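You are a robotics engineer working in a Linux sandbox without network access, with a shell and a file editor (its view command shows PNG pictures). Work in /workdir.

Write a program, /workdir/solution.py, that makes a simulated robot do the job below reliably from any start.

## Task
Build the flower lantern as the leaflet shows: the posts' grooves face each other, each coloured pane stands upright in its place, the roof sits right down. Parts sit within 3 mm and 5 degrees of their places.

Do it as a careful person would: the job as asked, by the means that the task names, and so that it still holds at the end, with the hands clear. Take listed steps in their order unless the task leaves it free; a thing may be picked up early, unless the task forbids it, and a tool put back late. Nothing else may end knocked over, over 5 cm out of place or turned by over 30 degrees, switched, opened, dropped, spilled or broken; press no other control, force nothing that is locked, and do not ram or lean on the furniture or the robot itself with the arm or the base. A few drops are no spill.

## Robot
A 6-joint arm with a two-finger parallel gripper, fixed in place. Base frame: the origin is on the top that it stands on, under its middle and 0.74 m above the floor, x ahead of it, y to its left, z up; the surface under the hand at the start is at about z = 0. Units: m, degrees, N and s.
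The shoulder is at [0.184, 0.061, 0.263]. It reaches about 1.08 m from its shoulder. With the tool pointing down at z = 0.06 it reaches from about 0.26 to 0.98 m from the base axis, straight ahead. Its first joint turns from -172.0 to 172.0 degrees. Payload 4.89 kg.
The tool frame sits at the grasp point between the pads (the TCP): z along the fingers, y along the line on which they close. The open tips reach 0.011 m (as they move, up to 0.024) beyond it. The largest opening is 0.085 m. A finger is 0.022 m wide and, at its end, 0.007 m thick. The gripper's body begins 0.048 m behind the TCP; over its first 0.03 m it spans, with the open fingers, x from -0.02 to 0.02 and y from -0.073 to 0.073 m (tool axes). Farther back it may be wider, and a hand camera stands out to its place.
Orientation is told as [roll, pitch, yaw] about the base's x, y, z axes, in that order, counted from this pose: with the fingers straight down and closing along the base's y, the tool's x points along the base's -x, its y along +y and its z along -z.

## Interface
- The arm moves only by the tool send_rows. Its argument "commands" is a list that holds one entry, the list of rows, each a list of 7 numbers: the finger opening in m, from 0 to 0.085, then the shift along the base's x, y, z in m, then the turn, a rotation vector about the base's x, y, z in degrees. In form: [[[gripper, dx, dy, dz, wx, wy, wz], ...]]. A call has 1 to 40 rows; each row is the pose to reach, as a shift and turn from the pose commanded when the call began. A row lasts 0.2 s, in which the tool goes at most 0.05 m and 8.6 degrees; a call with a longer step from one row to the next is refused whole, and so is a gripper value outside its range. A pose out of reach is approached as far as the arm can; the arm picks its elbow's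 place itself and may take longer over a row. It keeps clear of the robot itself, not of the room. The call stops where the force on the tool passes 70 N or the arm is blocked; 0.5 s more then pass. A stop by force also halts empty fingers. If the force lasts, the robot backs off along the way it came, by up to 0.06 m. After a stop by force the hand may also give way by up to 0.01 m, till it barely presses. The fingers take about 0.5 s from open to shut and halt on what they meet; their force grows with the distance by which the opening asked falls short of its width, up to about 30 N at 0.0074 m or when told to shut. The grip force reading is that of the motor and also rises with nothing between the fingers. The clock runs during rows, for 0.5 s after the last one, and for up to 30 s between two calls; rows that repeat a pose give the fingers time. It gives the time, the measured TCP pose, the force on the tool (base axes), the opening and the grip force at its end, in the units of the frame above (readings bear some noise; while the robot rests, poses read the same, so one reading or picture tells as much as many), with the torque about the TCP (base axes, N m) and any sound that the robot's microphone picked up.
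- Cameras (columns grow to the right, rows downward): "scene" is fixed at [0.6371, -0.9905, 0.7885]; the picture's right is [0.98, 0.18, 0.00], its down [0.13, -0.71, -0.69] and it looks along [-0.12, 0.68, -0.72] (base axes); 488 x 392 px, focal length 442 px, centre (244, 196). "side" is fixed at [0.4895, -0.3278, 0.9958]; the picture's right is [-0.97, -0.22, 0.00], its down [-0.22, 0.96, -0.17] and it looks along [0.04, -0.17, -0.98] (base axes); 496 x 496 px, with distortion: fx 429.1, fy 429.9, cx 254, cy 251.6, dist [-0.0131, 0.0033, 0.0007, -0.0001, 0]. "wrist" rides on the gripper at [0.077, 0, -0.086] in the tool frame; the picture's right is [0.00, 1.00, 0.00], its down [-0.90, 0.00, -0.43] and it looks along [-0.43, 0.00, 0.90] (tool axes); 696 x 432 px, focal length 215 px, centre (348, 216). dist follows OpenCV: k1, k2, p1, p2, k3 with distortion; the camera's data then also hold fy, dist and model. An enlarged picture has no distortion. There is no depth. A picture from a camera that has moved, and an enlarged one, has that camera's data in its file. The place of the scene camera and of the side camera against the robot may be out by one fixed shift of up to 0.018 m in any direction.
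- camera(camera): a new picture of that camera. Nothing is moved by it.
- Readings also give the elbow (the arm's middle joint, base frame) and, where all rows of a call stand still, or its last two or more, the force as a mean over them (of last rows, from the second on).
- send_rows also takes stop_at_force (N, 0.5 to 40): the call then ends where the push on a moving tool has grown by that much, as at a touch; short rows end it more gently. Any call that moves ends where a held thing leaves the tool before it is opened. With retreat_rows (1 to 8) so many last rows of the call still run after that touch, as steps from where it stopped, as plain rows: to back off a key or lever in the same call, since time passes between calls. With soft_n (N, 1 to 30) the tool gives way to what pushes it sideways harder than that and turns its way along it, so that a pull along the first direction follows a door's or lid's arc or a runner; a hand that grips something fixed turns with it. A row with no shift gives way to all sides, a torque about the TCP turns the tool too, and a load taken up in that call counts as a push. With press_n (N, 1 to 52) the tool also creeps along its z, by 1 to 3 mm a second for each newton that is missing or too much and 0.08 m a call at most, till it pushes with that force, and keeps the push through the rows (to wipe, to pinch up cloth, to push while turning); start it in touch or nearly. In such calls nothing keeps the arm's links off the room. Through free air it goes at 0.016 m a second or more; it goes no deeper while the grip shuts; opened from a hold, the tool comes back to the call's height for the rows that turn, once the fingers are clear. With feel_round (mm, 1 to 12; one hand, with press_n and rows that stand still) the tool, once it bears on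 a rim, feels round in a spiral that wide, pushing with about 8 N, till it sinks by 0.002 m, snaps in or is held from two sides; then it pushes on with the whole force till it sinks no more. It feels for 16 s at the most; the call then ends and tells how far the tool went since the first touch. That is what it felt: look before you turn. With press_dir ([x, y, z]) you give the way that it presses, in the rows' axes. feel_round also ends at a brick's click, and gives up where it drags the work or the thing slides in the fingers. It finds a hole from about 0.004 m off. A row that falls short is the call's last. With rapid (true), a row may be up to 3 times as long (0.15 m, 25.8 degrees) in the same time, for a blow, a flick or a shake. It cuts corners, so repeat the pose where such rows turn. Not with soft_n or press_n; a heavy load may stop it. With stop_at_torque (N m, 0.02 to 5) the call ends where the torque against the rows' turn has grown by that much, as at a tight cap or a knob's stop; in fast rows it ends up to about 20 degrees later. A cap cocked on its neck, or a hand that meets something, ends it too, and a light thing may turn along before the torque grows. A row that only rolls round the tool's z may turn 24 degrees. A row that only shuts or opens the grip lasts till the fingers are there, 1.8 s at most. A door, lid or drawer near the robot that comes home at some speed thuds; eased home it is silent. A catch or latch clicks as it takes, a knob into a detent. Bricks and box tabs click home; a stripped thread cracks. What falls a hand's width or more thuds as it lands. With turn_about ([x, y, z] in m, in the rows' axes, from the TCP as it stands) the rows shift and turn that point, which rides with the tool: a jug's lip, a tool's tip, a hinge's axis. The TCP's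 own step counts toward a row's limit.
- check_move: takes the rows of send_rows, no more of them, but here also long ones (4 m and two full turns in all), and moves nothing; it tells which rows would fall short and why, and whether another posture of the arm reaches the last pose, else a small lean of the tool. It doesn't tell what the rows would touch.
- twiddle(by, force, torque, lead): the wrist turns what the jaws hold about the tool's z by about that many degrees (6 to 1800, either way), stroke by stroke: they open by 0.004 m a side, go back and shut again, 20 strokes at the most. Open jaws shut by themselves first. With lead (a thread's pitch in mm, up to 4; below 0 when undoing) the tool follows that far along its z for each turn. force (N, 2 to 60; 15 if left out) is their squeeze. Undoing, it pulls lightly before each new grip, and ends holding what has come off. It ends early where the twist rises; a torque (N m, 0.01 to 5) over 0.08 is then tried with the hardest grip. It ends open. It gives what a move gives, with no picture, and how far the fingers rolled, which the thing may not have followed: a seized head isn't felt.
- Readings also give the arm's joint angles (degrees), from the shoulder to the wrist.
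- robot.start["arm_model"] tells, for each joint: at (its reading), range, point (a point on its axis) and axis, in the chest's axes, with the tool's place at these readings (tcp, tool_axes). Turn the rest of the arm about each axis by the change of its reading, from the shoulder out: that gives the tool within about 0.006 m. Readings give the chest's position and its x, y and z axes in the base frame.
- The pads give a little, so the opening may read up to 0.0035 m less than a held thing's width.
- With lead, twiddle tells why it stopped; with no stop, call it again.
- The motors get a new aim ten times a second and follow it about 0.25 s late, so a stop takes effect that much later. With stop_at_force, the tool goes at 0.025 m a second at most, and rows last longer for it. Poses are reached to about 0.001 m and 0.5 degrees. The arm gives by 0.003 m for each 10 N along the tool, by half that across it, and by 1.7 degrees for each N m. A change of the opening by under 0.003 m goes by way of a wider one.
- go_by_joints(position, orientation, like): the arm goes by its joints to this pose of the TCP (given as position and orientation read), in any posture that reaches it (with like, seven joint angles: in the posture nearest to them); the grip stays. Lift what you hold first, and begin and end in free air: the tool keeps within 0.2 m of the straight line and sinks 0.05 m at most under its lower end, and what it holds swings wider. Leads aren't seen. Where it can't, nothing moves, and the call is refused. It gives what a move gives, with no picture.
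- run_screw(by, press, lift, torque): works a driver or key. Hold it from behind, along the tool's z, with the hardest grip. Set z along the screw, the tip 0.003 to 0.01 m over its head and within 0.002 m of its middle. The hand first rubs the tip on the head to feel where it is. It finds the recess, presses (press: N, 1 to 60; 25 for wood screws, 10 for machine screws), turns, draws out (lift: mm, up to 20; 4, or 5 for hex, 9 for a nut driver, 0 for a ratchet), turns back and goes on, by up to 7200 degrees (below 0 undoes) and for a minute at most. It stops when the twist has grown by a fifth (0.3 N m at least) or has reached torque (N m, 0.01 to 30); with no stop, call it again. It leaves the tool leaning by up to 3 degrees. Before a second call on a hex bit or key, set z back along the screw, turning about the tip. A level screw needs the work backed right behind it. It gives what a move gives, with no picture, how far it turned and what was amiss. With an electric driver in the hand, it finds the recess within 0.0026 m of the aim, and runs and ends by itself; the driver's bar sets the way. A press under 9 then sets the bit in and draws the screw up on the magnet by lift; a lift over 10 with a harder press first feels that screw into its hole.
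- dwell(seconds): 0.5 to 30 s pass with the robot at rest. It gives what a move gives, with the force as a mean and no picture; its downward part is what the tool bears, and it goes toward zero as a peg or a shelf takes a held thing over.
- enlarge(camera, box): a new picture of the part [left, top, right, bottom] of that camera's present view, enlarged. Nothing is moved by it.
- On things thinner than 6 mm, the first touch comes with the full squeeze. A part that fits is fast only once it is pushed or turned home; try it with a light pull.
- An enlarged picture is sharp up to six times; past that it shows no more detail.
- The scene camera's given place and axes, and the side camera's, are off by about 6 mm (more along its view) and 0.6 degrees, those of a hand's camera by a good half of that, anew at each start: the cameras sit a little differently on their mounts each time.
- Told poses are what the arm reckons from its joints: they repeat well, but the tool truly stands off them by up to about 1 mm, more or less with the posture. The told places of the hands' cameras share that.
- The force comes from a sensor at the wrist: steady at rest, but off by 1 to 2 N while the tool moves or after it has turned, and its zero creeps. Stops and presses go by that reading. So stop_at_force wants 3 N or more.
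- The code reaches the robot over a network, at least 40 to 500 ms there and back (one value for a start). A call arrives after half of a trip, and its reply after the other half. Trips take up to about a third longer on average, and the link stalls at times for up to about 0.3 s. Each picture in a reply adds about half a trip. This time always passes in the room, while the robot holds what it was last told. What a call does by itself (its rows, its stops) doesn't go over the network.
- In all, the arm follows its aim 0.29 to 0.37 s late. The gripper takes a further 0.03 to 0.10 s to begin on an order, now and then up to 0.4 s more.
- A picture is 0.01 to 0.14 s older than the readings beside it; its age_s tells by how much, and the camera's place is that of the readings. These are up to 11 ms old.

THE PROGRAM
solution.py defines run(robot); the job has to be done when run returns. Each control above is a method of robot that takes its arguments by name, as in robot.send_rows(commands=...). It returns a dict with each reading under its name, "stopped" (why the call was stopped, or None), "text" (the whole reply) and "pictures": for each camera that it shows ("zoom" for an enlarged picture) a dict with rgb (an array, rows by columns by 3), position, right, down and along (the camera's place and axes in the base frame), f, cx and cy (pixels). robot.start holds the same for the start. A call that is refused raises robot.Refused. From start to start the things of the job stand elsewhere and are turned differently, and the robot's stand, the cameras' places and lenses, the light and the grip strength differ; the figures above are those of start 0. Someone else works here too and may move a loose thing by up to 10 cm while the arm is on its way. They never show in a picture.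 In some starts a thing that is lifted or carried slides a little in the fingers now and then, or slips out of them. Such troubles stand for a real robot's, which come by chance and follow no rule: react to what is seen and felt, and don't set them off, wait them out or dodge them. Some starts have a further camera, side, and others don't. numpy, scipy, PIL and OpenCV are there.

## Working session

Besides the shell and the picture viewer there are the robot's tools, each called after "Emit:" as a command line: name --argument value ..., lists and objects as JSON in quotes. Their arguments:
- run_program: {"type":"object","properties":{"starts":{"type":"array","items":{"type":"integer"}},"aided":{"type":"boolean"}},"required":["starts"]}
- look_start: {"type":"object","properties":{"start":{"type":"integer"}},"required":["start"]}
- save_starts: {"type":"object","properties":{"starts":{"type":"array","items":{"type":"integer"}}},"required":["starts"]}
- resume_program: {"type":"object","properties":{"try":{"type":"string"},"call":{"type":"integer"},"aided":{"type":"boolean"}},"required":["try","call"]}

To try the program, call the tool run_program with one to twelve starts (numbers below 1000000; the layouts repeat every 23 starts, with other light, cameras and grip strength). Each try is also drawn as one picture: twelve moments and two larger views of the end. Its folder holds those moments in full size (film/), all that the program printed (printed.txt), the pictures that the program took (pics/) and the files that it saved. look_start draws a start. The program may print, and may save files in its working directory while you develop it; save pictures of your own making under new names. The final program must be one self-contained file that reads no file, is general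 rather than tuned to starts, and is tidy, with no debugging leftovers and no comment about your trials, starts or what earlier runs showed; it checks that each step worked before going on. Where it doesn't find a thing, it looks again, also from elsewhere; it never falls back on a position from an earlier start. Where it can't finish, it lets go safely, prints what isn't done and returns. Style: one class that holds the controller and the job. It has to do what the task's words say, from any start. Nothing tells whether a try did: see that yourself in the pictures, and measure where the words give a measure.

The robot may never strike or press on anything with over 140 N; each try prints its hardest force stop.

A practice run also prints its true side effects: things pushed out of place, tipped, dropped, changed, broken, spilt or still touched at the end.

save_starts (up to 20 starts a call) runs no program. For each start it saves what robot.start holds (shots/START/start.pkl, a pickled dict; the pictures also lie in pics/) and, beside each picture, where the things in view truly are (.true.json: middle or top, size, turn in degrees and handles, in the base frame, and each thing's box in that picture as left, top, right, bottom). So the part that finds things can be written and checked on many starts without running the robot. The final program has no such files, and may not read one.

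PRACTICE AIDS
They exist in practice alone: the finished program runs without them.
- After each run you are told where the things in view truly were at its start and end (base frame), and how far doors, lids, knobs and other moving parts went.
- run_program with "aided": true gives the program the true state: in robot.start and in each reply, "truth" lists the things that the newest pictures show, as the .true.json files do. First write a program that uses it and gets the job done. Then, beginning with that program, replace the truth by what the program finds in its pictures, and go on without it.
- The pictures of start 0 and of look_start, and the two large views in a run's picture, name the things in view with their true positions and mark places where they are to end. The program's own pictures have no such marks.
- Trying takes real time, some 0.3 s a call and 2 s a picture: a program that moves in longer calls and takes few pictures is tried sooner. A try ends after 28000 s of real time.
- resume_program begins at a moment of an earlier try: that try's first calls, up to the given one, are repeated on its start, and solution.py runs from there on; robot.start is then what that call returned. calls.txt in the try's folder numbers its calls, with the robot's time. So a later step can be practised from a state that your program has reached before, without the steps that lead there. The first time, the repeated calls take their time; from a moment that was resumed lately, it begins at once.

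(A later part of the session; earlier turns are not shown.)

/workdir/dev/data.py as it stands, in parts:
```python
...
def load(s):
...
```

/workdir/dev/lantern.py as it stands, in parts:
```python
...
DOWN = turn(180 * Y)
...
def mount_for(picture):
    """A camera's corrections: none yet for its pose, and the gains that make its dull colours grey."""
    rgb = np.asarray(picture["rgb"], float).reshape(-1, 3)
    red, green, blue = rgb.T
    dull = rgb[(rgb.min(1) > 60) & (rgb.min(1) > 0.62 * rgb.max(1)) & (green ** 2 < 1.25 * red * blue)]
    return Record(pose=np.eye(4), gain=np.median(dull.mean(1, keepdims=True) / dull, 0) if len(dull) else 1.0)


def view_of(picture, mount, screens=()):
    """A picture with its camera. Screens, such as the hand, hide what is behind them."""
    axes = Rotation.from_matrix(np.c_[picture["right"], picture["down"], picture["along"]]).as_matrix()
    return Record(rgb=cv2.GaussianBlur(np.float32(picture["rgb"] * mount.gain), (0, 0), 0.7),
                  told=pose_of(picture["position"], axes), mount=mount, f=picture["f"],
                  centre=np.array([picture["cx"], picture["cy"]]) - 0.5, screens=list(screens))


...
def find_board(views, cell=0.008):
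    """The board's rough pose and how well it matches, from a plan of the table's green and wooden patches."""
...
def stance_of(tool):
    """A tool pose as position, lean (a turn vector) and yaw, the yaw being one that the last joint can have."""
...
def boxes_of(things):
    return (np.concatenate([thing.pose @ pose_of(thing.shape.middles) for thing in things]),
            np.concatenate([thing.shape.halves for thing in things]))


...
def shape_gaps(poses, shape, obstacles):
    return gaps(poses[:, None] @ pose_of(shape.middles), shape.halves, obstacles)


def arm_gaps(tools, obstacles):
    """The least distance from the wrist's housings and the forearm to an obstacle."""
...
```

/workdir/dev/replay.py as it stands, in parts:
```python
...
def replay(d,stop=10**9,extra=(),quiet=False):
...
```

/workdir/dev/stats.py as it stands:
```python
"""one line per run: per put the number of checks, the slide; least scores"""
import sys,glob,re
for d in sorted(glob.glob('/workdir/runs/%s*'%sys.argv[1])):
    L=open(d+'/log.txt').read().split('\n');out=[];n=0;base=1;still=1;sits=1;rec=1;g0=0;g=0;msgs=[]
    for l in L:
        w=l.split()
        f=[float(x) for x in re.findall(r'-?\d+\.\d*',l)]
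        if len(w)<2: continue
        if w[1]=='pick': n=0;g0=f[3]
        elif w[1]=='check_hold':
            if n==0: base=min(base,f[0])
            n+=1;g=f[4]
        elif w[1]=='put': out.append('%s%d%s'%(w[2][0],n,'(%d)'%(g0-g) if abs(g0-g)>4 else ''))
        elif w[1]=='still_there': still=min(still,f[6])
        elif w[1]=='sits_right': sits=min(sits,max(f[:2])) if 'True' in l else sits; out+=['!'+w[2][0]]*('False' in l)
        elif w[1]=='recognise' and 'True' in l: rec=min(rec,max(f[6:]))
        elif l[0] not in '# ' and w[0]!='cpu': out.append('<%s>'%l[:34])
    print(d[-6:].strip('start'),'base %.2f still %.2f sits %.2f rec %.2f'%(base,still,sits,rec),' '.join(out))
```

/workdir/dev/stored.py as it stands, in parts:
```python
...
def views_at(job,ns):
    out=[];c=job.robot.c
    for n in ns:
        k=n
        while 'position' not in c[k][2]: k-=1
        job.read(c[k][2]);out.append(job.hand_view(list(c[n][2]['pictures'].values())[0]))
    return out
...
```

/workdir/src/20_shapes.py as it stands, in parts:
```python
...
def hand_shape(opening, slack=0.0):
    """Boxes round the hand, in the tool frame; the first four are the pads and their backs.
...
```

Emit:
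run_program --starts '[330,331,332,333,334,335,336,337,338,339,340,341]'

```text
start 330: the program ran to its end; ended at 3 s after 2 calls; force stops 0; side effects: none; picture: runs/022_start330/film.png
truly, at the start (base frame, m): lantern post middle [0.335, -0.252, 0.08], turned 45.0 degrees; lantern post middle [0.378, -0.294, 0.08], turned -45.0 degrees; lantern post middle [0.381, -0.206, 0.08], turned -135.0 degrees; lantern post middle [0.424, -0.248, 0.08], turned 135.0 degrees; pink flower pane middle [0.717, -0.492, 0.067], turned -45.0 degrees; yellow flower pane middle [0.639, -0.57, 0.067], turned -45.0 degrees; green flower pane middle [0.756, -0.453, 0.067], turned -45.0 degrees; blue flower pane middle [0.678, -0.531, 0.067], turned -45.0 degrees; battery candle middle [0.609, -0.635, 0.028], turned 95.0 degrees; lantern roof middle [0.517, -0.204, 0.038], turned -45.0 degrees; lantern leaflet middle [0.744, -0.136, 0.133], turned -44.0 degrees
truly, at the end (base frame, m): lantern post middle [0.335, -0.252, 0.08], turned 45.0 degrees; lantern post middle [0.378, -0.294, 0.08], turned -45.0 degrees; lantern post middle [0.381, -0.206, 0.08], turned -135.0 degrees; lantern post middle [0.424, -0.248, 0.08], turned 135.0 degrees; pink flower pane middle [0.717, -0.492, 0.067], turned -45.0 degrees; yellow flower pane middle [0.639, -0.57, 0.067], turned -45.0 degrees; green flower pane middle [0.756, -0.453, 0.067], turned -45.0 degrees; blue flower pane middle [0.678, -0.531, 0.067], turned -45.0 degrees; battery candle middle [0.609, -0.635, 0.028], turned 95.0 degrees; lantern roof middle [0.517, -0.204, 0.038], turned -45.0 degrees; lantern leaflet middle [0.744, -0.136, 0.133], turned -44.0 degrees
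Not done, because there is no clear way. Still to be fitted: all parts.
cpu 2

start 331: the program ran to its end; ended at 562 s after 305 calls; force stops 0; side effects: none; picture: runs/022_start331/film.png
truly, at the start (base frame, m): lantern post middle [0.3, -0.358, 0.08], turned 45.0 degrees; lantern post middle [0.342, -0.4, 0.08], turned -45.0 degrees; lantern post middle [0.346, -0.312, 0.08], turned -135.0 degrees; lantern post middle [0.388, -0.354, 0.08], turned 135.0 degrees; pink flower pane middle [0.682, -0.598, 0.067], turned -45.0 degrees; yellow flower pane middle [0.604, -0.676, 0.067], turned -45.0 degrees; green flower pane middle [0.721, -0.559, 0.067], turned -45.0 degrees; blue flower pane middle [0.643, -0.637, 0.067], turned -45.0 degrees; battery candle middle [0.63, -0.486, 0.033], turned 41.0 degrees; lantern roof middle [0.43, -0.263, 0.038], turned -33.0 degrees
truly, at the end (base frame, m): lantern post middle [0.491, -0.56, 0.095], turned 45.0 degrees; lantern post middle [0.43, -0.499, 0.095], turned -45.0 degrees; lantern post middle [0.491, -0.438, 0.095], turned -135.0 degrees; lantern post middle [0.552, -0.499, 0.095], turned 135.0 degrees; pink flower pane middle [0.46, -0.53, 0.098], turned -45.0 degrees; yellow flower pane middle [0.521, -0.529, 0.098], turned -135.0 degrees; green flower pane middle [0.521, -0.469, 0.098], turned -45.0 degrees; blue flower pane middle [0.461, -0.468, 0.098], turned -135.0 degrees; battery candle middle [0.491, -0.499, 0.067], turned 42.0 degrees; lantern roof middle [0.491, -0.499, 0.182], turned -45.0 degrees; lantern base middle [0.491, -0.499, 0.029], turned -45.0 degrees; lantern work board middle [0.53, -0.46, 0.017], turned -45.0 degrees
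The lantern is built.
cpu 29

start 332: the program ran to its end; ended at 506 s after 305 calls; force stops 0; side effects: none; picture: runs/022_start332/film.png
truly, at the start (base frame, m): lantern post middle [0.3, -0.429, 0.08], turned 45.0 degrees; lantern post middle [0.342, -0.471, 0.08], turned -45.0 degrees; lantern post middle [0.346, -0.383, 0.08], turned -135.0 degrees; lantern post middle [0.388, -0.425, 0.08], turned 135.0 degrees; pink flower pane middle [0.682, -0.669, 0.067], turned -45.0 degrees; yellow flower pane middle [0.604, -0.747, 0.067], turned -45.0 degrees; green flower pane middle [0.721, -0.63, 0.067], turned -45.0 degrees; blue flower pane middle [0.643, -0.708, 0.067], turned -45.0 degrees; battery candle middle [0.613, -0.459, 0.033], turned -11.0 degrees; lantern roof middle [0.482, -0.381, 0.038], turned -45.0 degrees; lantern leaflet middle [0.705, -0.319, 0.133], turned -43.0 degrees; lantern base middle [0.491, -0.57, 0.029], turned -45.0 degrees; lantern work board middle [0.53, -0.531, 0.017], turned -45.0 degrees
truly, at the end (base frame, m): lantern post middle [0.491, -0.631, 0.095], turned 45.0 degrees; lantern post middle [0.43, -0.57, 0.095], turned -45.0 degrees; lantern post middle [0.491, -0.509, 0.095], turned -135.0 degrees; lantern post middle [0.551, -0.57, 0.095], turned 135.0 degrees; pink flower pane middle [0.46, -0.6, 0.098], turned -44.0 degrees; yellow flower pane middle [0.521, -0.6, 0.098], turned -135.0 degrees; green flower pane middle [0.521, -0.54, 0.098], turned -45.0 degrees; blue flower pane middle [0.461, -0.539, 0.098], turned -135.0 degrees; battery candle middle [0.49, -0.57, 0.067], turned 4.0 degrees; lantern roof middle [0.491, -0.57, 0.182], turned -45.0 degrees; lantern base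 middle [0.491, -0.57, 0.029], turned -45.0 degrees; lantern work board middle [0.53, -0.531, 0.017], turned -45.0 degrees
The lantern is built.
cpu 29

start 333: the program ran to its end; ended at 503 s after 304 calls; force stops 0; side effects: none; picture: runs/022_start333/film.png
truly, at the start (base frame, m): lantern post middle [0.3, -0.429, 0.08], turned 45.0 degrees; lantern post middle [0.342, -0.471, 0.08], turned -45.0 degrees; lantern post middle [0.346, -0.383, 0.08], turned -135.0 degrees; lantern post middle [0.388, -0.425, 0.08], turned 135.0 degrees; pink flower pane middle [0.682, -0.669, 0.067], turned -45.0 degrees; yellow flower pane middle [0.604, -0.747, 0.067], turned -45.0 degrees; green flower pane middle [0.721, -0.63, 0.067], turned -45.0 degrees; blue flower pane middle [0.643, -0.708, 0.067], turned -45.0 degrees; battery candle middle [0.601, -0.622, 0.033], turned 147.0 degrees; lantern roof middle [0.445, -0.345, 0.038], turned 37.0 degrees; lantern base middle [0.491, -0.57, 0.029], turned -45.0 degrees; lantern leaflet middle [0.702, -0.305, 0.133], turned -46.0 degrees; lantern work board middle [0.53, -0.531, 0.017], turned -45.0 degrees
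truly, at the end (base frame, m): lantern post middle [0.491, -0.631, 0.095], turned 45.0 degrees; lantern post middle [0.43, -0.57, 0.095], turned -45.0 degrees; lantern post middle [0.491, -0.509, 0.095], turned -135.0 degrees; lantern post middle [0.552, -0.57, 0.095], turned 135.0 degrees; pink flower pane middle [0.46, -0.6, 0.098], turned -45.0 degrees; yellow flower pane middle [0.521, -0.6, 0.098], turned -135.0 degrees; green flower pane middle [0.521, -0.539, 0.098], turned -45.0 degrees; blue flower pane middle [0.461, -0.539, 0.098], turned -135.0 degrees; battery candle middle [0.491, -0.57, 0.067], turned 147.0 degrees; lantern roof middle [0.491, -0.57, 0.182], turned 45.0 degrees; lantern base middle [0.491, -0.57, 0.029], turned -45.0 degrees; lantern work board middle [0.53, -0.531, 0.017], turned -45.0 degrees
The lantern is built.
cpu 28

start 334: the program ran to its end; ended at 501 s after 305 calls; force stops 0; side effects: none; picture: runs/022_start334/film.png
truly, at the start (base frame, m): lantern post middle [0.371, -0.287, 0.08], turned 45.0 degrees; lantern post middle [0.413, -0.33, 0.08], turned -45.0 degrees; lantern post middle [0.416, -0.241, 0.08], turned -135.0 degrees; lantern post middle [0.459, -0.284, 0.08], turned 135.0 degrees; pink flower pane middle [0.752, -0.528, 0.067], turned -45.0 degrees; yellow flower pane middle [0.675, -0.605, 0.067], turned -45.0 degrees; green flower pane middle [0.791, -0.489, 0.067], turned -45.0 degrees; blue flower pane middle [0.713, -0.566, 0.067], turned -45.0 degrees; battery candle middle [0.462, -0.487, 0.028], turned 123.0 degrees; lantern roof middle [0.552, -0.24, 0.038], turned -45.0 degrees; lantern leaflet middle [0.798, -0.199, 0.133], turned -44.0 degrees
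truly, at the end (base frame, m): lantern post middle [0.561, -0.489, 0.095], turned 45.0 degrees; lantern post middle [0.501, -0.429, 0.095], turned -45.0 degrees; lantern post middle [0.561, -0.368, 0.095], turned -135.0 degrees; lantern post middle [0.622, -0.428, 0.095], turned 135.0 degrees; pink flower pane middle [0.53, -0.459, 0.098], turned -45.0 degrees; yellow flower pane middle [0.592, -0.459, 0.098], turned -135.0 degrees; green flower pane middle [0.592, -0.397, 0.098], turned -45.0 degrees; blue flower pane middle [0.531, -0.398, 0.098], turned -135.0 degrees; battery candle middle [0.561, -0.428, 0.067], turned 123.0 degrees; lantern roof middle [0.562, -0.428, 0.182], turned -45.0 degrees; lantern base middle [0.561, -0.429, 0.029], turned -45.0 degrees; lantern work board middle [0.6, -0.39, 0.017], turned -45.0 degrees; lantern leaflet middle [0.798, -0.199, 0.133], turned -44.0 degrees
The lantern is built.
cpu 30

start 335: the program ran to its end; ended at 595 s after 340 calls; force stops 0; side effects: none; picture: runs/022_start335/film.png
truly, at the start (base frame, m): lantern post middle [0.371, -0.216, 0.08], turned 45.0 degrees; lantern post middle [0.413, -0.259, 0.08], turned -45.0 degrees; lantern post middle [0.416, -0.17, 0.08], turned -135.0 degrees; lantern post middle [0.459, -0.213, 0.08], turned 135.0 degrees; pink flower pane middle [0.752, -0.457, 0.067], turned -45.0 degrees; yellow flower pane middle [0.675, -0.535, 0.067], turned -45.0 degrees; green flower pane middle [0.791, -0.418, 0.067], turned -45.0 degrees; blue flower pane middle [0.713, -0.496, 0.067], turned -45.0 degrees; battery candle middle [0.621, -0.578, 0.028], turned -35.0 degrees; lantern roof middle [0.552, -0.169, 0.038], turned -45.0 degrees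; lantern leaflet middle [0.775, -0.104, 0.133], turned -46.0 degrees; lantern work board middle [0.6, -0.319, 0.017], turned -45.0 degrees; lantern base middle [0.561, -0.358, 0.029], turned -45.0 degrees
truly, at the end (base frame, m): lantern post middle [0.561, -0.419, 0.095], turned 45.0 degrees; lantern post middle [0.501, -0.358, 0.095], turned -45.0 degrees; lantern post middle [0.562, -0.297, 0.095], turned -135.0 degrees; lantern post middle [0.622, -0.358, 0.095], turned 135.0 degrees; pink flower pane middle [0.531, -0.388, 0.098], turned -45.0 degrees; yellow flower pane middle [0.592, -0.388, 0.098], turned -135.0 degrees; green flower pane middle [0.592, -0.327, 0.098], turned -45.0 degrees; blue flower pane middle [0.531, -0.327, 0.098], turned -135.0 degrees; battery candle middle [0.562, -0.358, 0.067], turned -31.0 degrees; lantern roof middle [0.561, -0.357, 0.182], turned -45.0 degrees; lantern base middle [0.561, -0.358, 0.029], turned -45.0 degrees; lantern work board middle [0.6, -0.319, 0.017], turned -45.0 degrees
roof: it slipped out of the fingers
The lantern is built.
cpu 35

start 336: the program ran to its end; ended at 532 s after 315 calls; force stops 0; side effects: none; picture: runs/022_start336/film.png
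truly, at the start (base frame, m): lantern post middle [0.371, -0.287, 0.08], turned 45.0 degrees; lantern post middle [0.413, -0.33, 0.08], turned -45.0 degrees; lantern post middle [0.416, -0.241, 0.08], turned -135.0 degrees; lantern post middle [0.459, -0.284, 0.08], turned 135.0 degrees; pink flower pane middle [0.752, -0.528, 0.067], turned -45.0 degrees; yellow flower pane middle [0.675, -0.605, 0.067], turned -45.0 degrees; green flower pane middle [0.791, -0.489, 0.067], turned -45.0 degrees; blue flower pane middle [0.713, -0.566, 0.067], turned -45.0 degrees; battery candle middle [0.374, -0.351, 0.033], turned -40.0 degrees; lantern roof middle [0.552, -0.24, 0.038], turned -45.0 degrees
truly, at the end (base frame, m): lantern post middle [0.562, -0.489, 0.095], turned 45.0 degrees; lantern post middle [0.501, -0.428, 0.095], turned -45.0 degrees; lantern post middle [0.562, -0.368, 0.095], turned -135.0 degrees; lantern post middle [0.623, -0.428, 0.095], turned 135.0 degrees; pink flower pane middle [0.531, -0.458, 0.098], turned -45.0 degrees; yellow flower pane middle [0.593, -0.459, 0.098], turned -135.0 degrees; green flower pane middle [0.592, -0.398, 0.098], turned -45.0 degrees; blue flower pane middle [0.531, -0.399, 0.098], turned -135.0 degrees; battery candle middle [0.561, -0.429, 0.067], turned -100.0 degrees; lantern roof middle [0.562, -0.429, 0.182], turned -45.0 degrees; lantern base middle [0.562, -0.428, 0.029], turned -45.0 degrees; lantern work board middle [0.6, -0.39, 0.017], turned -45.0 degrees
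The lantern is built.
cpu 29

start 337: the program ran to its end; ended at 535 s after 321 calls; force stops 0; side effects: none; picture: runs/022_start337/film.png
truly, at the start (base frame, m): lantern post middle [0.3, -0.358, 0.08], turned 45.0 degrees; lantern post middle [0.342, -0.4, 0.08], turned -45.0 degrees; lantern post middle [0.346, -0.312, 0.08], turned -135.0 degrees; lantern post middle [0.388, -0.354, 0.08], turned 135.0 degrees; pink flower pane middle [0.682, -0.598, 0.067], turned -45.0 degrees; yellow flower pane middle [0.604, -0.676, 0.067], turned -45.0 degrees; green flower pane middle [0.721, -0.559, 0.067], turned -45.0 degrees; blue flower pane middle [0.643, -0.637, 0.067], turned -45.0 degrees; battery candle middle [0.684, -0.716, 0.033], turned 168.0 degrees; lantern roof middle [0.482, -0.31, 0.038], turned -45.0 degrees; lantern base middle [0.491, -0.499, 0.029], turned -45.0 degrees; lantern work board middle [0.53, -0.46, 0.017], turned -45.0 degrees; lantern leaflet middle [0.722, -0.269, 0.133], turned -45.0 degrees
truly, at the end (base frame, m): lantern post middle [0.491, -0.56, 0.095], turned 45.0 degrees; lantern post middle [0.43, -0.499, 0.095], turned -45.0 degrees; lantern post middle [0.491, -0.438, 0.095], turned -135.0 degrees; lantern post middle [0.552, -0.499, 0.095], turned 135.0 degrees; pink flower pane middle [0.46, -0.53, 0.098], turned -45.0 degrees; yellow flower pane middle [0.522, -0.53, 0.098], turned -135.0 degrees; green flower pane middle [0.521, -0.469, 0.098], turned -45.0 degrees; blue flower pane middle [0.461, -0.469, 0.098], turned -135.0 degrees; battery candle middle [0.49, -0.499, 0.067], turned 168.0 degrees; lantern roof middle [0.491, -0.5, 0.182], turned -45.0 degrees; lantern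 base middle [0.491, -0.499, 0.029], turned -45.0 degrees; lantern work board middle [0.529, -0.461, 0.017], turned -45.0 degrees; lantern leaflet middle [0.722, -0.269, 0.133], turned -45.0 degrees
The lantern is built.
cpu 30

start 338: the program ran to its end; ended at 449 s after 305 calls; force stops 0; side effects: none; picture: runs/022_start338/film.png
truly, at the start (base frame, m): lantern post middle [0.264, -0.393, 0.08], turned 45.0 degrees; lantern post middle [0.307, -0.436, 0.08], turned -45.0 degrees; lantern post middle [0.31, -0.347, 0.08], turned -135.0 degrees; lantern post middle [0.353, -0.39, 0.08], turned 135.0 degrees; pink flower pane middle [0.646, -0.634, 0.067], turned -45.0 degrees; yellow flower pane middle [0.568, -0.711, 0.067], turned -45.0 degrees; green flower pane middle [0.685, -0.595, 0.067], turned -45.0 degrees; blue flower pane middle [0.607, -0.672, 0.067], turned -45.0 degrees; battery candle middle [0.677, -0.53, 0.033], turned -64.0 degrees; lantern roof middle [0.446, -0.346, 0.038], turned -45.0 degrees; lantern leaflet middle [0.747, -0.355, 0.133], turned -47.0 degrees
truly, at the end (base frame, m): lantern post middle [0.455, -0.596, 0.095], turned 45.0 degrees; lantern post middle [0.395, -0.535, 0.095], turned -45.0 degrees; lantern post middle [0.456, -0.474, 0.095], turned -135.0 degrees; lantern post middle [0.516, -0.534, 0.095], turned 135.0 degrees; pink flower pane middle [0.425, -0.565, 0.098], turned -45.0 degrees; yellow flower pane middle [0.486, -0.565, 0.098], turned -135.0 degrees; green flower pane middle [0.486, -0.504, 0.098], turned -45.0 degrees; blue flower pane middle [0.426, -0.504, 0.098], turned -135.0 degrees; battery candle middle [0.455, -0.534, 0.067], turned -65.0 degrees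; lantern roof middle [0.456, -0.535, 0.182], turned -45.0 degrees; lantern base middle [0.456, -0.535, 0.029], turned -45.0 degrees; lantern work board middle [0.494, -0.496, 0.017], turned -45.0 degrees; lantern leaflet middle [0.747, -0.355, 0.133], turned -47.0 degrees
The lantern is built.
cpu 29

start 339: the program ran to its end; ended at 578 s after 351 calls; force stops 0; side effects: none; picture: runs/022_start339/film.png
truly, at the start (base frame, m): lantern post middle [0.3, -0.358, 0.08], turned 45.0 degrees; lantern post middle [0.342, -0.4, 0.08], turned -45.0 degrees; lantern post middle [0.346, -0.312, 0.08], turned -135.0 degrees; lantern post middle [0.388, -0.354, 0.08], turned 135.0 degrees; pink flower pane middle [0.682, -0.598, 0.067], turned -45.0 degrees; yellow flower pane middle [0.604, -0.676, 0.067], turned -45.0 degrees; green flower pane middle [0.721, -0.559, 0.067], turned -45.0 degrees; blue flower pane middle [0.643, -0.637, 0.067], turned -45.0 degrees; battery candle middle [0.562, -0.397, 0.033], turned 164.0 degrees; lantern roof middle [0.482, -0.31, 0.038], turned -45.0 degrees
truly, at the end (base frame, m): lantern post middle [0.491, -0.56, 0.095], turned 45.0 degrees; lantern post middle [0.43, -0.5, 0.095], turned -45.0 degrees; lantern post middle [0.491, -0.438, 0.095], turned -135.0 degrees; lantern post middle [0.552, -0.499, 0.095], turned 135.0 degrees; pink flower pane middle [0.461, -0.53, 0.098], turned -45.0 degrees; yellow flower pane middle [0.522, -0.53, 0.098], turned -135.0 degrees; green flower pane middle [0.521, -0.468, 0.098], turned -45.0 degrees; blue flower pane middle [0.46, -0.469, 0.098], turned -135.0 degrees; battery candle middle [0.491, -0.499, 0.067], turned 164.0 degrees; lantern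 roof middle [0.491, -0.5, 0.182], turned -45.0 degrees; lantern base middle [0.491, -0.499, 0.029], turned -45.0 degrees; lantern work board middle [0.53, -0.46, 0.017], turned -45.0 degrees
candle: it is no longer where it was
The lantern is built.
cpu 39

start 340: the program ran to its end; ended at 455 s after 304 calls; force stops 0; side effects: none; picture: runs/022_start340/film.png
truly, at the start (base frame, m): lantern post middle [0.335, -0.322, 0.08], turned 45.0 degrees; lantern post middle [0.378, -0.365, 0.08], turned -45.0 degrees; lantern post middle [0.381, -0.276, 0.08], turned -135.0 degrees; lantern post middle [0.424, -0.319, 0.08], turned 135.0 degrees; pink flower pane middle [0.717, -0.563, 0.067], turned -45.0 degrees; yellow flower pane middle [0.639, -0.641, 0.067], turned -45.0 degrees; green flower pane middle [0.756, -0.524, 0.067], turned -45.0 degrees; blue flower pane middle [0.678, -0.602, 0.067], turned -45.0 degrees; battery candle middle [0.494, -0.592, 0.028], turned -67.0 degrees; lantern roof middle [0.517, -0.275, 0.038], turned -45.0 degrees
truly, at the end (base frame, m): lantern post middle [0.526, -0.525, 0.095], turned 45.0 degrees; lantern post middle [0.465, -0.464, 0.095], turned -45.0 degrees; lantern post middle [0.526, -0.403, 0.095], turned -135.0 degrees; lantern post middle [0.587, -0.464, 0.095], turned 135.0 degrees; pink flower pane middle [0.495, -0.494, 0.098], turned -45.0 degrees; yellow flower pane middle [0.557, -0.494, 0.098], turned -135.0 degrees; green flower pane middle [0.556, -0.433, 0.098], turned -45.0 degrees; blue flower pane middle [0.496, -0.433, 0.098], turned -135.0 degrees; battery candle middle [0.526, -0.464, 0.067], turned -68.0 degrees; lantern roof middle [0.526, -0.464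, 0.182], turned -45.0 degrees; lantern base middle [0.526, -0.464, 0.029], turned -45.0 degrees; lantern work board middle [0.565, -0.425, 0.017], turned -45.0 degrees
The lantern is built.
cpu 30

start 341: the program ran to its end; ended at 465 s after 314 calls; force stops 0; side effects: none; picture: runs/022_start341/film.png
truly, at the start (base frame, m): lantern post middle [0.335, -0.393, 0.08], turned 45.0 degrees; lantern post middle [0.378, -0.436, 0.08], turned -45.0 degrees; lantern post middle [0.381, -0.347, 0.08], turned -135.0 degrees; lantern post middle [0.424, -0.39, 0.08], turned 135.0 degrees; pink flower pane middle [0.717, -0.634, 0.067], turned -45.0 degrees; yellow flower pane middle [0.639, -0.711, 0.067], turned -45.0 degrees; green flower pane middle [0.756, -0.595, 0.067], turned -45.0 degrees; blue flower pane middle [0.678, -0.672, 0.067], turned -45.0 degrees; battery candle middle [0.607, -0.598, 0.033], turned 139.0 degrees; lantern roof middle [0.517, -0.346, 0.038], turned -45.0 degrees
truly, at the end (base frame, m): lantern post middle [0.526, -0.595, 0.095], turned 45.0 degrees; lantern post middle [0.465, -0.535, 0.095], turned -45.0 degrees; lantern post middle [0.526, -0.474, 0.095], turned -135.0 degrees; lantern post middle [0.587, -0.534, 0.095], turned 135.0 degrees; pink flower pane middle [0.495, -0.565, 0.098], turned -45.0 degrees; yellow flower pane middle [0.557, -0.565, 0.098], turned -135.0 degrees; green flower pane middle [0.557, -0.504, 0.098], turned -45.0 degrees; blue flower pane middle [0.496, -0.504, 0.098], turned -136.0 degrees; battery candle middle [0.526, -0.535, 0.067], turned 139.0 degrees; lantern roof middle [0.526, -0.535, 0.182], turned -45.0 degrees; lantern base middle [0.526, -0.535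, 0.029], turned -45.0 degrees; lantern work board middle [0.565, -0.496, 0.017], turned -45.0 degrees
The lantern is built.
cpu 30
```

```bash
cd /workdir; python dev/stats.py 022
```

```text
330 base 1.00 still 1.00 sits 1.00 rec 1.00 <Not done, because there is no clea>
331 base 0.65 still 0.68 sits 0.56 rec 0.69 c2 p2 p2 p2 p2 g2 b2 y2 p2 r2 <The lantern is built.>
332 base 0.51 still 0.62 sits 0.60 rec 0.63 c2 p2 p2 p2 p2 g2 b2 y2 p2 r2 <The lantern is built.>
333 base 0.65 still 0.67 sits 0.68 rec 0.70 c2 p2 p2 p2 p2 g2 b2 y2 p2 r2 <The lantern is built.>
334 base 0.56 still 0.69 sits 0.64 rec 0.70 c2 p2 p2 p2 p2 g2 b2 y2 p2 r2 <The lantern is built.>
335 base 0.44 still 0.65 sits 0.56 rec 0.66 c2 p2 p2 p2 p4 g2 b2 y2 p2 <roof: it slipped out of the finger> r2 <The lantern is built.>
336 base 0.40 still 0.62 sits 0.63 rec 0.61 c2 p2 p2 p2 p2 g2(8) b2 y2 p2 r3 <The lantern is built.>
337 base 0.37 still 0.66 sits 0.57 rec 0.64 c2 p2 p2 p2 p2 g2 b3 y3 p2 r3 <The lantern is built.>
338 base 0.63 still 0.66 sits 0.60 rec 0.69 c2 p2(5) p2 p2 p2 g2 b2 y2 p2 r2 <The lantern is built.>
339 base 0.34 still 0.68 sits 0.67 rec 0.54 <candle: it is no longer where it w> c2 p2 p2 p2 p4 g2 b2 y2 p2 r3 <The lantern is built.>
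340 base 0.50 still 0.61 sits 0.60 rec 0.62 c2 p2 p2 p2 p2 g2 b2 y2(4) p2 r2 <The lantern is built.>
341 base 0.41 still 0.66 sits 0.64 rec 0.55 c2 p2 p2 p2 p2 g2 b2 y2 p2 r3 <The lantern is built.>
```

```bash
cd /workdir && cat runs/022_start330/log.txt; ./p - <<'E'
from stored import *
job,G=RP.replay('runs/022_start330',quiet=True)
c=job.robot.c
print(c[0][2]['position'],c[0][2]['joint angles'],job.board.pose[:3,3],stance_of(job.board.pose@DOWN))
views=[view_of(p,mount_for(p)) for p in c[0][2]['pictures'].values()]
print(find_board(views))
for t in job.room:
    o=boxes_of([t]);print(t.name,arm_gaps(job.aim[None],o),shape_gaps(job.aim[None],hand_shape(.085),o).min())
import pickle
for s in range(23):
    st=pickle.load(open('shots/%d/start.pkl'%s,'rb'));print(s,np.round(st['position'],2),round(st['joint angles'][0]),end='; ')
E
for s in 337 339; do grep -A12 "pick roof" runs/022_start$s/log.txt | cut -c1-150 | grep -v stopped; done
```

```text
Not done, because there is no clear way. Still to be fitted: all parts.
cpu 2
Not done, because there is no clear way. Still to be fitted: all parts.
[0.5522, 0.0938, 0.3238] [-4.7, 1.4, 0.0, 106.7, 108.1, 90.1, -4.7] [ 0.56 -0.36  0.  ] [  0.56  -0.36   0.    -0.    -0.     0.   -45.  ]
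(np.float64(1.9768235716852318), array([[ 0.71,  0.71,  0.  ,  0.56],
       [-0.71,  0.71,  0.  , -0.36],
       [ 0.  ,  0.  ,  1.  ,  0.  ],
       [ 0.  ,  0.  ,  0.  ,  1.  ]]))
board [0.04] 0.04
stand, rack and rail [0.04] 0.04
leaflet [0.04] 0.04
table [0.04] 0.04
wall [-0.] -0.003603010791435504
0 [ 0.39 -0.36  0.3 ] -64; 1 [ 0.6  -0.21  0.28] -34; 2 [ 0.23 -0.52  0.36] -86; 3 [ 0.1  -0.62  0.33] -99; 4 [ 0.3  -0.43  0.27] -77; 5 [ 0.42 -0.33  0.32] -59; 6 [ 0.28 -0.38  0.32] -78; 7 [ 0.05 -0.54  0.36] -105; 8 [ 0.51 -0.39  0.27] -54; 9 [0.47 0.01 0.36] -17; 10 [ 0.2  -0.47  0.33] -89; 11 [ 0.44 -0.13  0.27] -38; 12 [ 0.35 -0.31  0.27] -65; 13 [ 0.49 -0.24  0.34] -45; 14 [0.51 0.04 0.33] -13; 15 [ 0.11 -0.56  0.33] -98; 16 [ 0.35 -0.46  0.3 ] -72; 17 [ 0.28 -0.39  0.3 ] -78; 18 [ 0.42 -0.34  0.29] -59; 19 [ 0.54 -0.18  0.36] -35; 20 [ 0.19 -0.42  0.32] -90; 21 [ 0.29 -0.41  0.36] -77; 22 [ 0.1  -0.43  0.28] -103; #291 pick roof w 0.0248 grip [ -0.   -0.  -48.2] [ -0.   0. -90.] 
#295 check_hold 0.37 0.82 grip [ -0.4  -0.4 -47.8] [  0.2   0.1 -89.8] off [ 0.8  1.  48.9] [-0.  -0.1 -0.7] 
#301 recognise base True [ -0.4 -55.1  42.9] [-0.  0. -0.] [0.64] 
#305 check_hold 0.48 0.81 grip [ -0.2  -0.5 -48.1] [  0.4   0.1 -89.9] off [-0.2 -1.  48.2] [-0.3 -0.  -0.2] 
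#310 check_hold 0.47 0.79 grip [ -0.2  -0.2 -48.5] [  0.5   0.1 -89.8] off [-0.6  0.2 19.3] [-0.2 -0.  -0.2] 
#316 put roof off [ 0.1  0.1 -0.8] [-0.2 -0.1 -0.2] 
#320 sits_right roof True [0.79 0.79] off [-0.1  0.3 -0.2] [  0.    0.  -89.9] base [  0.2 -55.4  42.9] [-0.   0.  -0.2] 
The lantern is built.
cpu 30
#322 pick roof w 0.0247 grip [ -0.   -0.  -48.2] [ -0.   0. -90.] 
#326 check_hold 0.34 0.82 grip [ -0.7  -0.4 -48.1] [ -0.1  -0.2 -90. ] off [ 0.2 -0.1 49. ] [ 0.2  0.  -0.2] 
#332 recognise base True [ -0.5 -54.6  43.1] [ 0.1  0.  -0.1] [0.54] 
#336 check_hold 0.62 0.82 grip [ -0.6  -0.3 -48.1] [ -0.1  -0.2 -89.9] off [-0.4  1.4 48.4] [ 0.3 -0.2 -0.1] 
#341 check_hold 0.49 0.82 grip [ -0.4   0.2 -48.5] [ -0.1  -0.1 -89.9] off [-1.1 -0.6 19.1] [ 0.3 -0.2 -0.1] 
#346 put roof off [ 0.2  0.2 -0.6] [ 0.3 -0.1 -0.1] 
#350 sits_right roof True [0.71 0.71] off [-0.5 -0.1  0. ] [  0.    0.  -90.1] base [  0.2 -54.8  43.1] [0.1 0.  0. ] 
The lantern is built.
cpu 39
```

```bash
cd /workdir && wc -l src/*.py && cat src/50_arm.py
```

```text
  129 src/10_geom.py
   85 src/20_shapes.py
  142 src/30_vision.py
  153 src/40_search.py
  142 src/50_arm.py
  575 src/60_job.py
 1226 total

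# ---------------------------------------------------------------- the arm, the hand and its grips

SHOULDER = np.array([0.06, 0.0, 0.263])
UPPER_ARM, FOREARM, SIDE_OFFSET, WRIST_OFFSET, TOOL_LENGTH = 0.425, 0.392, 0.134, 0.1, 0.242
HAND_CAMERA = shift(0.077, 0.0, -0.086) @ turn(-25.54 * Y) @ turn(90 * Z)
WIDEST = 0.085
WIDEST_SWING = 107  # beyond it the forearm meets the mast on the robot's foot


def arm_at(tools):
    """Where the arm's joints are for each tool pose, and whether it can take that pose."""
    forward = tools[..., :3, 2]
    wrist = tools[..., :3, 3] - TOOL_LENGTH * forward - SHOULDER
    radius = np.maximum(norm(wrist[..., :2], axis=-1), SIDE_OFFSET)
    heading = np.degrees(np.arctan2(wrist[..., 1], wrist[..., 0]) - np.arcsin(SIDE_OFFSET / radius))
    side = turn(heading[..., None] * Z)[..., :3, 1]
    link = unit(np.cross(side, forward))
    end = wrist + WRIST_OFFSET * link - SIDE_OFFSET * side
    span = norm(end, axis=-1, keepdims=True)
    bend = np.arccos(np.clip((UPPER_ARM ** 2 + span ** 2 - FOREARM ** 2) / (2 * UPPER_ARM * span), -1, 1))
    elbow = UPPER_ARM / span * (np.cos(bend) * end + np.sin(bend) * np.cross(end, side))
    able = ((span[..., 0] < UPPER_ARM + FOREARM - 0.006) & (radius > 0.28) & (np.abs(heading) < WIDEST_SWING)
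            & (np.abs((side * forward).sum(-1)) < 0.93))
    twist = np.degrees(np.arctan2((tools[..., :3, 1] * link).sum(-1), (tools[..., :3, 0] * link).sum(-1)))
    return Record(able=able, span=span[..., 0], heading=heading, twist=twist, side=side, link=link,
                  wrist=wrist + SHOULDER, end=end + SHOULDER, elbow=elbow + SHOULDER)


def stance_of(tool):
    """A tool pose as position, lean (a turn vector) and yaw, the yaw being one that the last joint can have."""
    lean = unit(np.cross(-Z, tool[:3, 2])) * np.degrees(np.arccos(np.clip(-tool[2, 2], -1, 1)))
    level, arm = turn(-lean) @ tool @ DOWN, arm_at(tool)
    about = arm.heading + arm.twist
    yaw = (np.degrees(np.arctan2(level[1, 0], level[0, 0])) - about + 180) % 360 - 180 + about
    return np.r_[tool[:3, 3], lean, yaw]


def tool_at(stances):
    return pose_of(stances[..., :3]) @ turn(stances[..., 3:6]) @ turn(stances[..., 6:] * Z) @ DOWN


def route(start, end, step=0.035, swing=7.5):
    first, last = stance_of(start), stance_of(end)
    change = last - first
    count = int(max(norm(change[:3]) / step, (norm(change[3:6]) + abs(change[6])) / swing)) + 1
    return tool_at(np.linspace(first, last, count + 1)[1:])


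def within_reach(tool):
    """The pose, leant away from the shoulder by as little as lets the arm reach it."""
    leans = np.arange(0, 46)[:, None] * unit(np.cross(tool[:3, 3] - SHOULDER, Z))
    options = pose_of(tool[:3, 3], turn(leans)[:, :3, :3] @ tool[:3, :3])
    return options[arm_at(options).able.argmax()]


def boxes_of(things):
    return (np.concatenate([thing.pose @ pose_of(thing.shape.middles) for thing in things]),
            np.concatenate([thing.shape.halves for thing in things]))


def gaps(frames, halves, obstacles, enough=0.04):
    """For boxes (poses by boxes), the distance to the nearest obstacle along a separating axis."""
    poses, sizes = obstacles
    back = inverse(poses)
    middles = np.moveaxis(carried(back, frames[..., :3, 3].reshape(-1, 3)), 0, 1).reshape(*frames.shape[:2], -1, 3)
    rough = norm(np.maximum(np.abs(middles) - sizes, 0), axis=-1) - norm(halves, axis=1)[:, None]
    case, box, obstacle = np.nonzero(rough < enough)
    own = np.swapaxes(back[obstacle, :3, :3] @ frames[case, box, :3, :3], 1, 2)
    axes = np.concatenate([np.broadcast_to(np.eye(3), own.shape), own,
                           unit(np.cross(own[:, :, None], np.eye(3)).reshape(-1, 9, 3) + 1e-6)], axis=1)
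    apart = (np.abs(axes @ middles[case, box, obstacle, :, None]) - np.abs(axes) @ sizes[obstacle, :, None]
             - np.abs(axes @ np.swapaxes(own, 1, 2)) @ halves[box, :, None])
    least = np.full(frames.shape[:2], enough)
    np.minimum.at(least, (case, box), apart.max((1, 2), initial=-1))
    return least


def shape_gaps(poses, shape, obstacles):
    return gaps(poses[:, None] @ pose_of(shape.middles), shape.halves, obstacles)


def arm_gaps(tools, obstacles):
    """The least distance from the wrist's housings and the forearm to an obstacle."""
    arm = arm_at(tools)
    links = [(arm.wrist + 0.05 * arm.link, arm.link), (arm.end + 0.06 * arm.side, arm.link),
             ((arm.end + arm.elbow) / 2, unit(arm.end - arm.elbow))]
    frames = [pose_of(middle, np.stack([way, arm.side, np.cross(way, arm.side)], -1)) for middle, way in links]
    halves = np.array([[0.1, 0.045, 0.06], [0.045, 0.125, 0.045], [FOREARM / 2, 0.045, 0.045]])
    return gaps(np.stack(frames, 1), halves, obstacles).min(1)


def way_out(tools):
    """The most upward direction in which open fingers slide off what is between them."""
    closing = tools[..., :3, 1]
    return unit(Z - closing[..., 2:] * closing - 1e-3 * tools[..., :3, 2])


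def grips_of(*families):
    """Tool poses in a part's frame, with their widths and costs.

    A family gives the width, the turns of the part that look alike to the hand, tool poses on its
    surface where the fingers go in, how deep they go with the cost of that, and their leans."""
    found = []
    for width, alike, entries, depths, leans in families:
        for entry, (depth, cost), lean in itertools.product(entries, depths.items(), {*leans, *(-a for a in leans)}):
            ahead = (depth / 2 - 11 * abs(np.sin(np.radians(lean)))) * MM / np.cos(np.radians(lean))
            tool = entry @ shift(z=depth * MM / 2) @ turn(lean * Y) @ shift(z=ahead - finger_reach(width))
            found += [(same @ tool @ roll, width, cost) for same, roll in itertools.product(alike, turns_of(2))]
    poses, widths, costs = map(np.array, zip(*found))
    _, distinct = np.unique(np.rint(poses / MM).astype(int), axis=0, return_index=True)
    return Record(poses=poses[distinct], widths=widths[distinct], costs=costs[distinct])


SLIGHT, STEEP = (0, 4, 8, 10, 12, 16, 20, 30, 45), (0, 15, 30, 45, 60)
FROM_X, FROM_Y = turn(-90 * Y), turn(90 * Z) @ turn(-90 * Y)
ACROSS_PANE = [shift(0, 0.0015, z) @ FROM_Y for z in np.arange(-4, 5) * 0.01]

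# For each kind of part: its shape, the turns that leave it the same, the ways it can lie, how far it
# sinks into its place, and its grips.
KINDS = dict(
    base=dict(shape=BASE, same=turns_of(4), rests=[np.eye(4)]),
    candle=dict(shape=CANDLE, same=turns_of(24), rests=[np.eye(4), turn(90 * X)], entry=0.005, grips=grips_of(
        (0.038, turns_of(72), [shift(z=0.015) @ DOWN], {21: 0, 15: 2, 11: 4}, SLIGHT),
        (0.038, turns_of(24), [shift(0.019, 0, z) @ FROM_X for z in (0.004, 0.01)], {33: 1, 26: 1.5}, STEEP),
        (0.038, turns_of(24), [shift(z=-0.015)], {21: 2}, STEEP))),
    post=dict(shape=POST, same=turn(np.outer((0, 180), unit(X + Y))), rests=[np.eye(4)] + list(turn(90 * X) @ turns_of(4)), entry=0.016, grips=grips_of(
        (0.016, turns_of(4), [shift(z=0.0675) @ DOWN], {36: 0, 24: 1}, SLIGHT),
        (0.016, turns_of(4), [shift(0.008, 0, z) @ FROM_X for z in np.arange(-4, 5) * 0.013], {14.5: 1, 10: 2.5}, STEEP),
        (0.016, turns_of(4), [shift(z=-0.0675)], {24: 2}, STEEP))),
    pane=dict(shape=PANE, same=turns_of(2), rests=[np.eye(4), turn(90 * X), turn(90 * X)], entry=0.119, grips=grips_of(
        (0.003, turns_of(2), [shift(z=0.0545) @ DOWN], {34: 0, 22: 1}, SLIGHT),
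        (0.003, turns_of(2), [shift(x, 0, 0.0545) @ DOWN for x in (-0.028, -0.014, 0.014, 0.028)]
         + [shift(0.039, 0, z) @ FROM_X for z in np.arange(-3, 4) * 0.014]
         + [shift(x, 0, -0.0545) for x in (-0.028, 0, 0.028)], {28: 1.5, 16: 2.5}, STEEP),
        (0.078, turns_of(2), ACROSS_PANE, {14: 2, 9: 2.5}, (0, 10, 20, 30, 40, 50)),
        (0.078, turns_of(2), ACROSS_PANE, {6: 3, 3.4: 3.5}, (0,)))),
    roof=dict(shape=ROOF, same=turns_of(4), rests=turn(np.outer((0, 20, 139), X)), entry=0.009, grips=grips_of(
        (0.025, turns_of(4), [shift(z=0.044) @ DOWN], {20: 0, 15: 1.5}, SLIGHT),
        (0.016, turns_of(4), [shift(0.061, y, -0.007) @ FROM_X @ turn(90 * Z) for y in (-0.022, 0, 0.022)],
         {9: 4}, (0, 10, 20, 30, 45)))))
```

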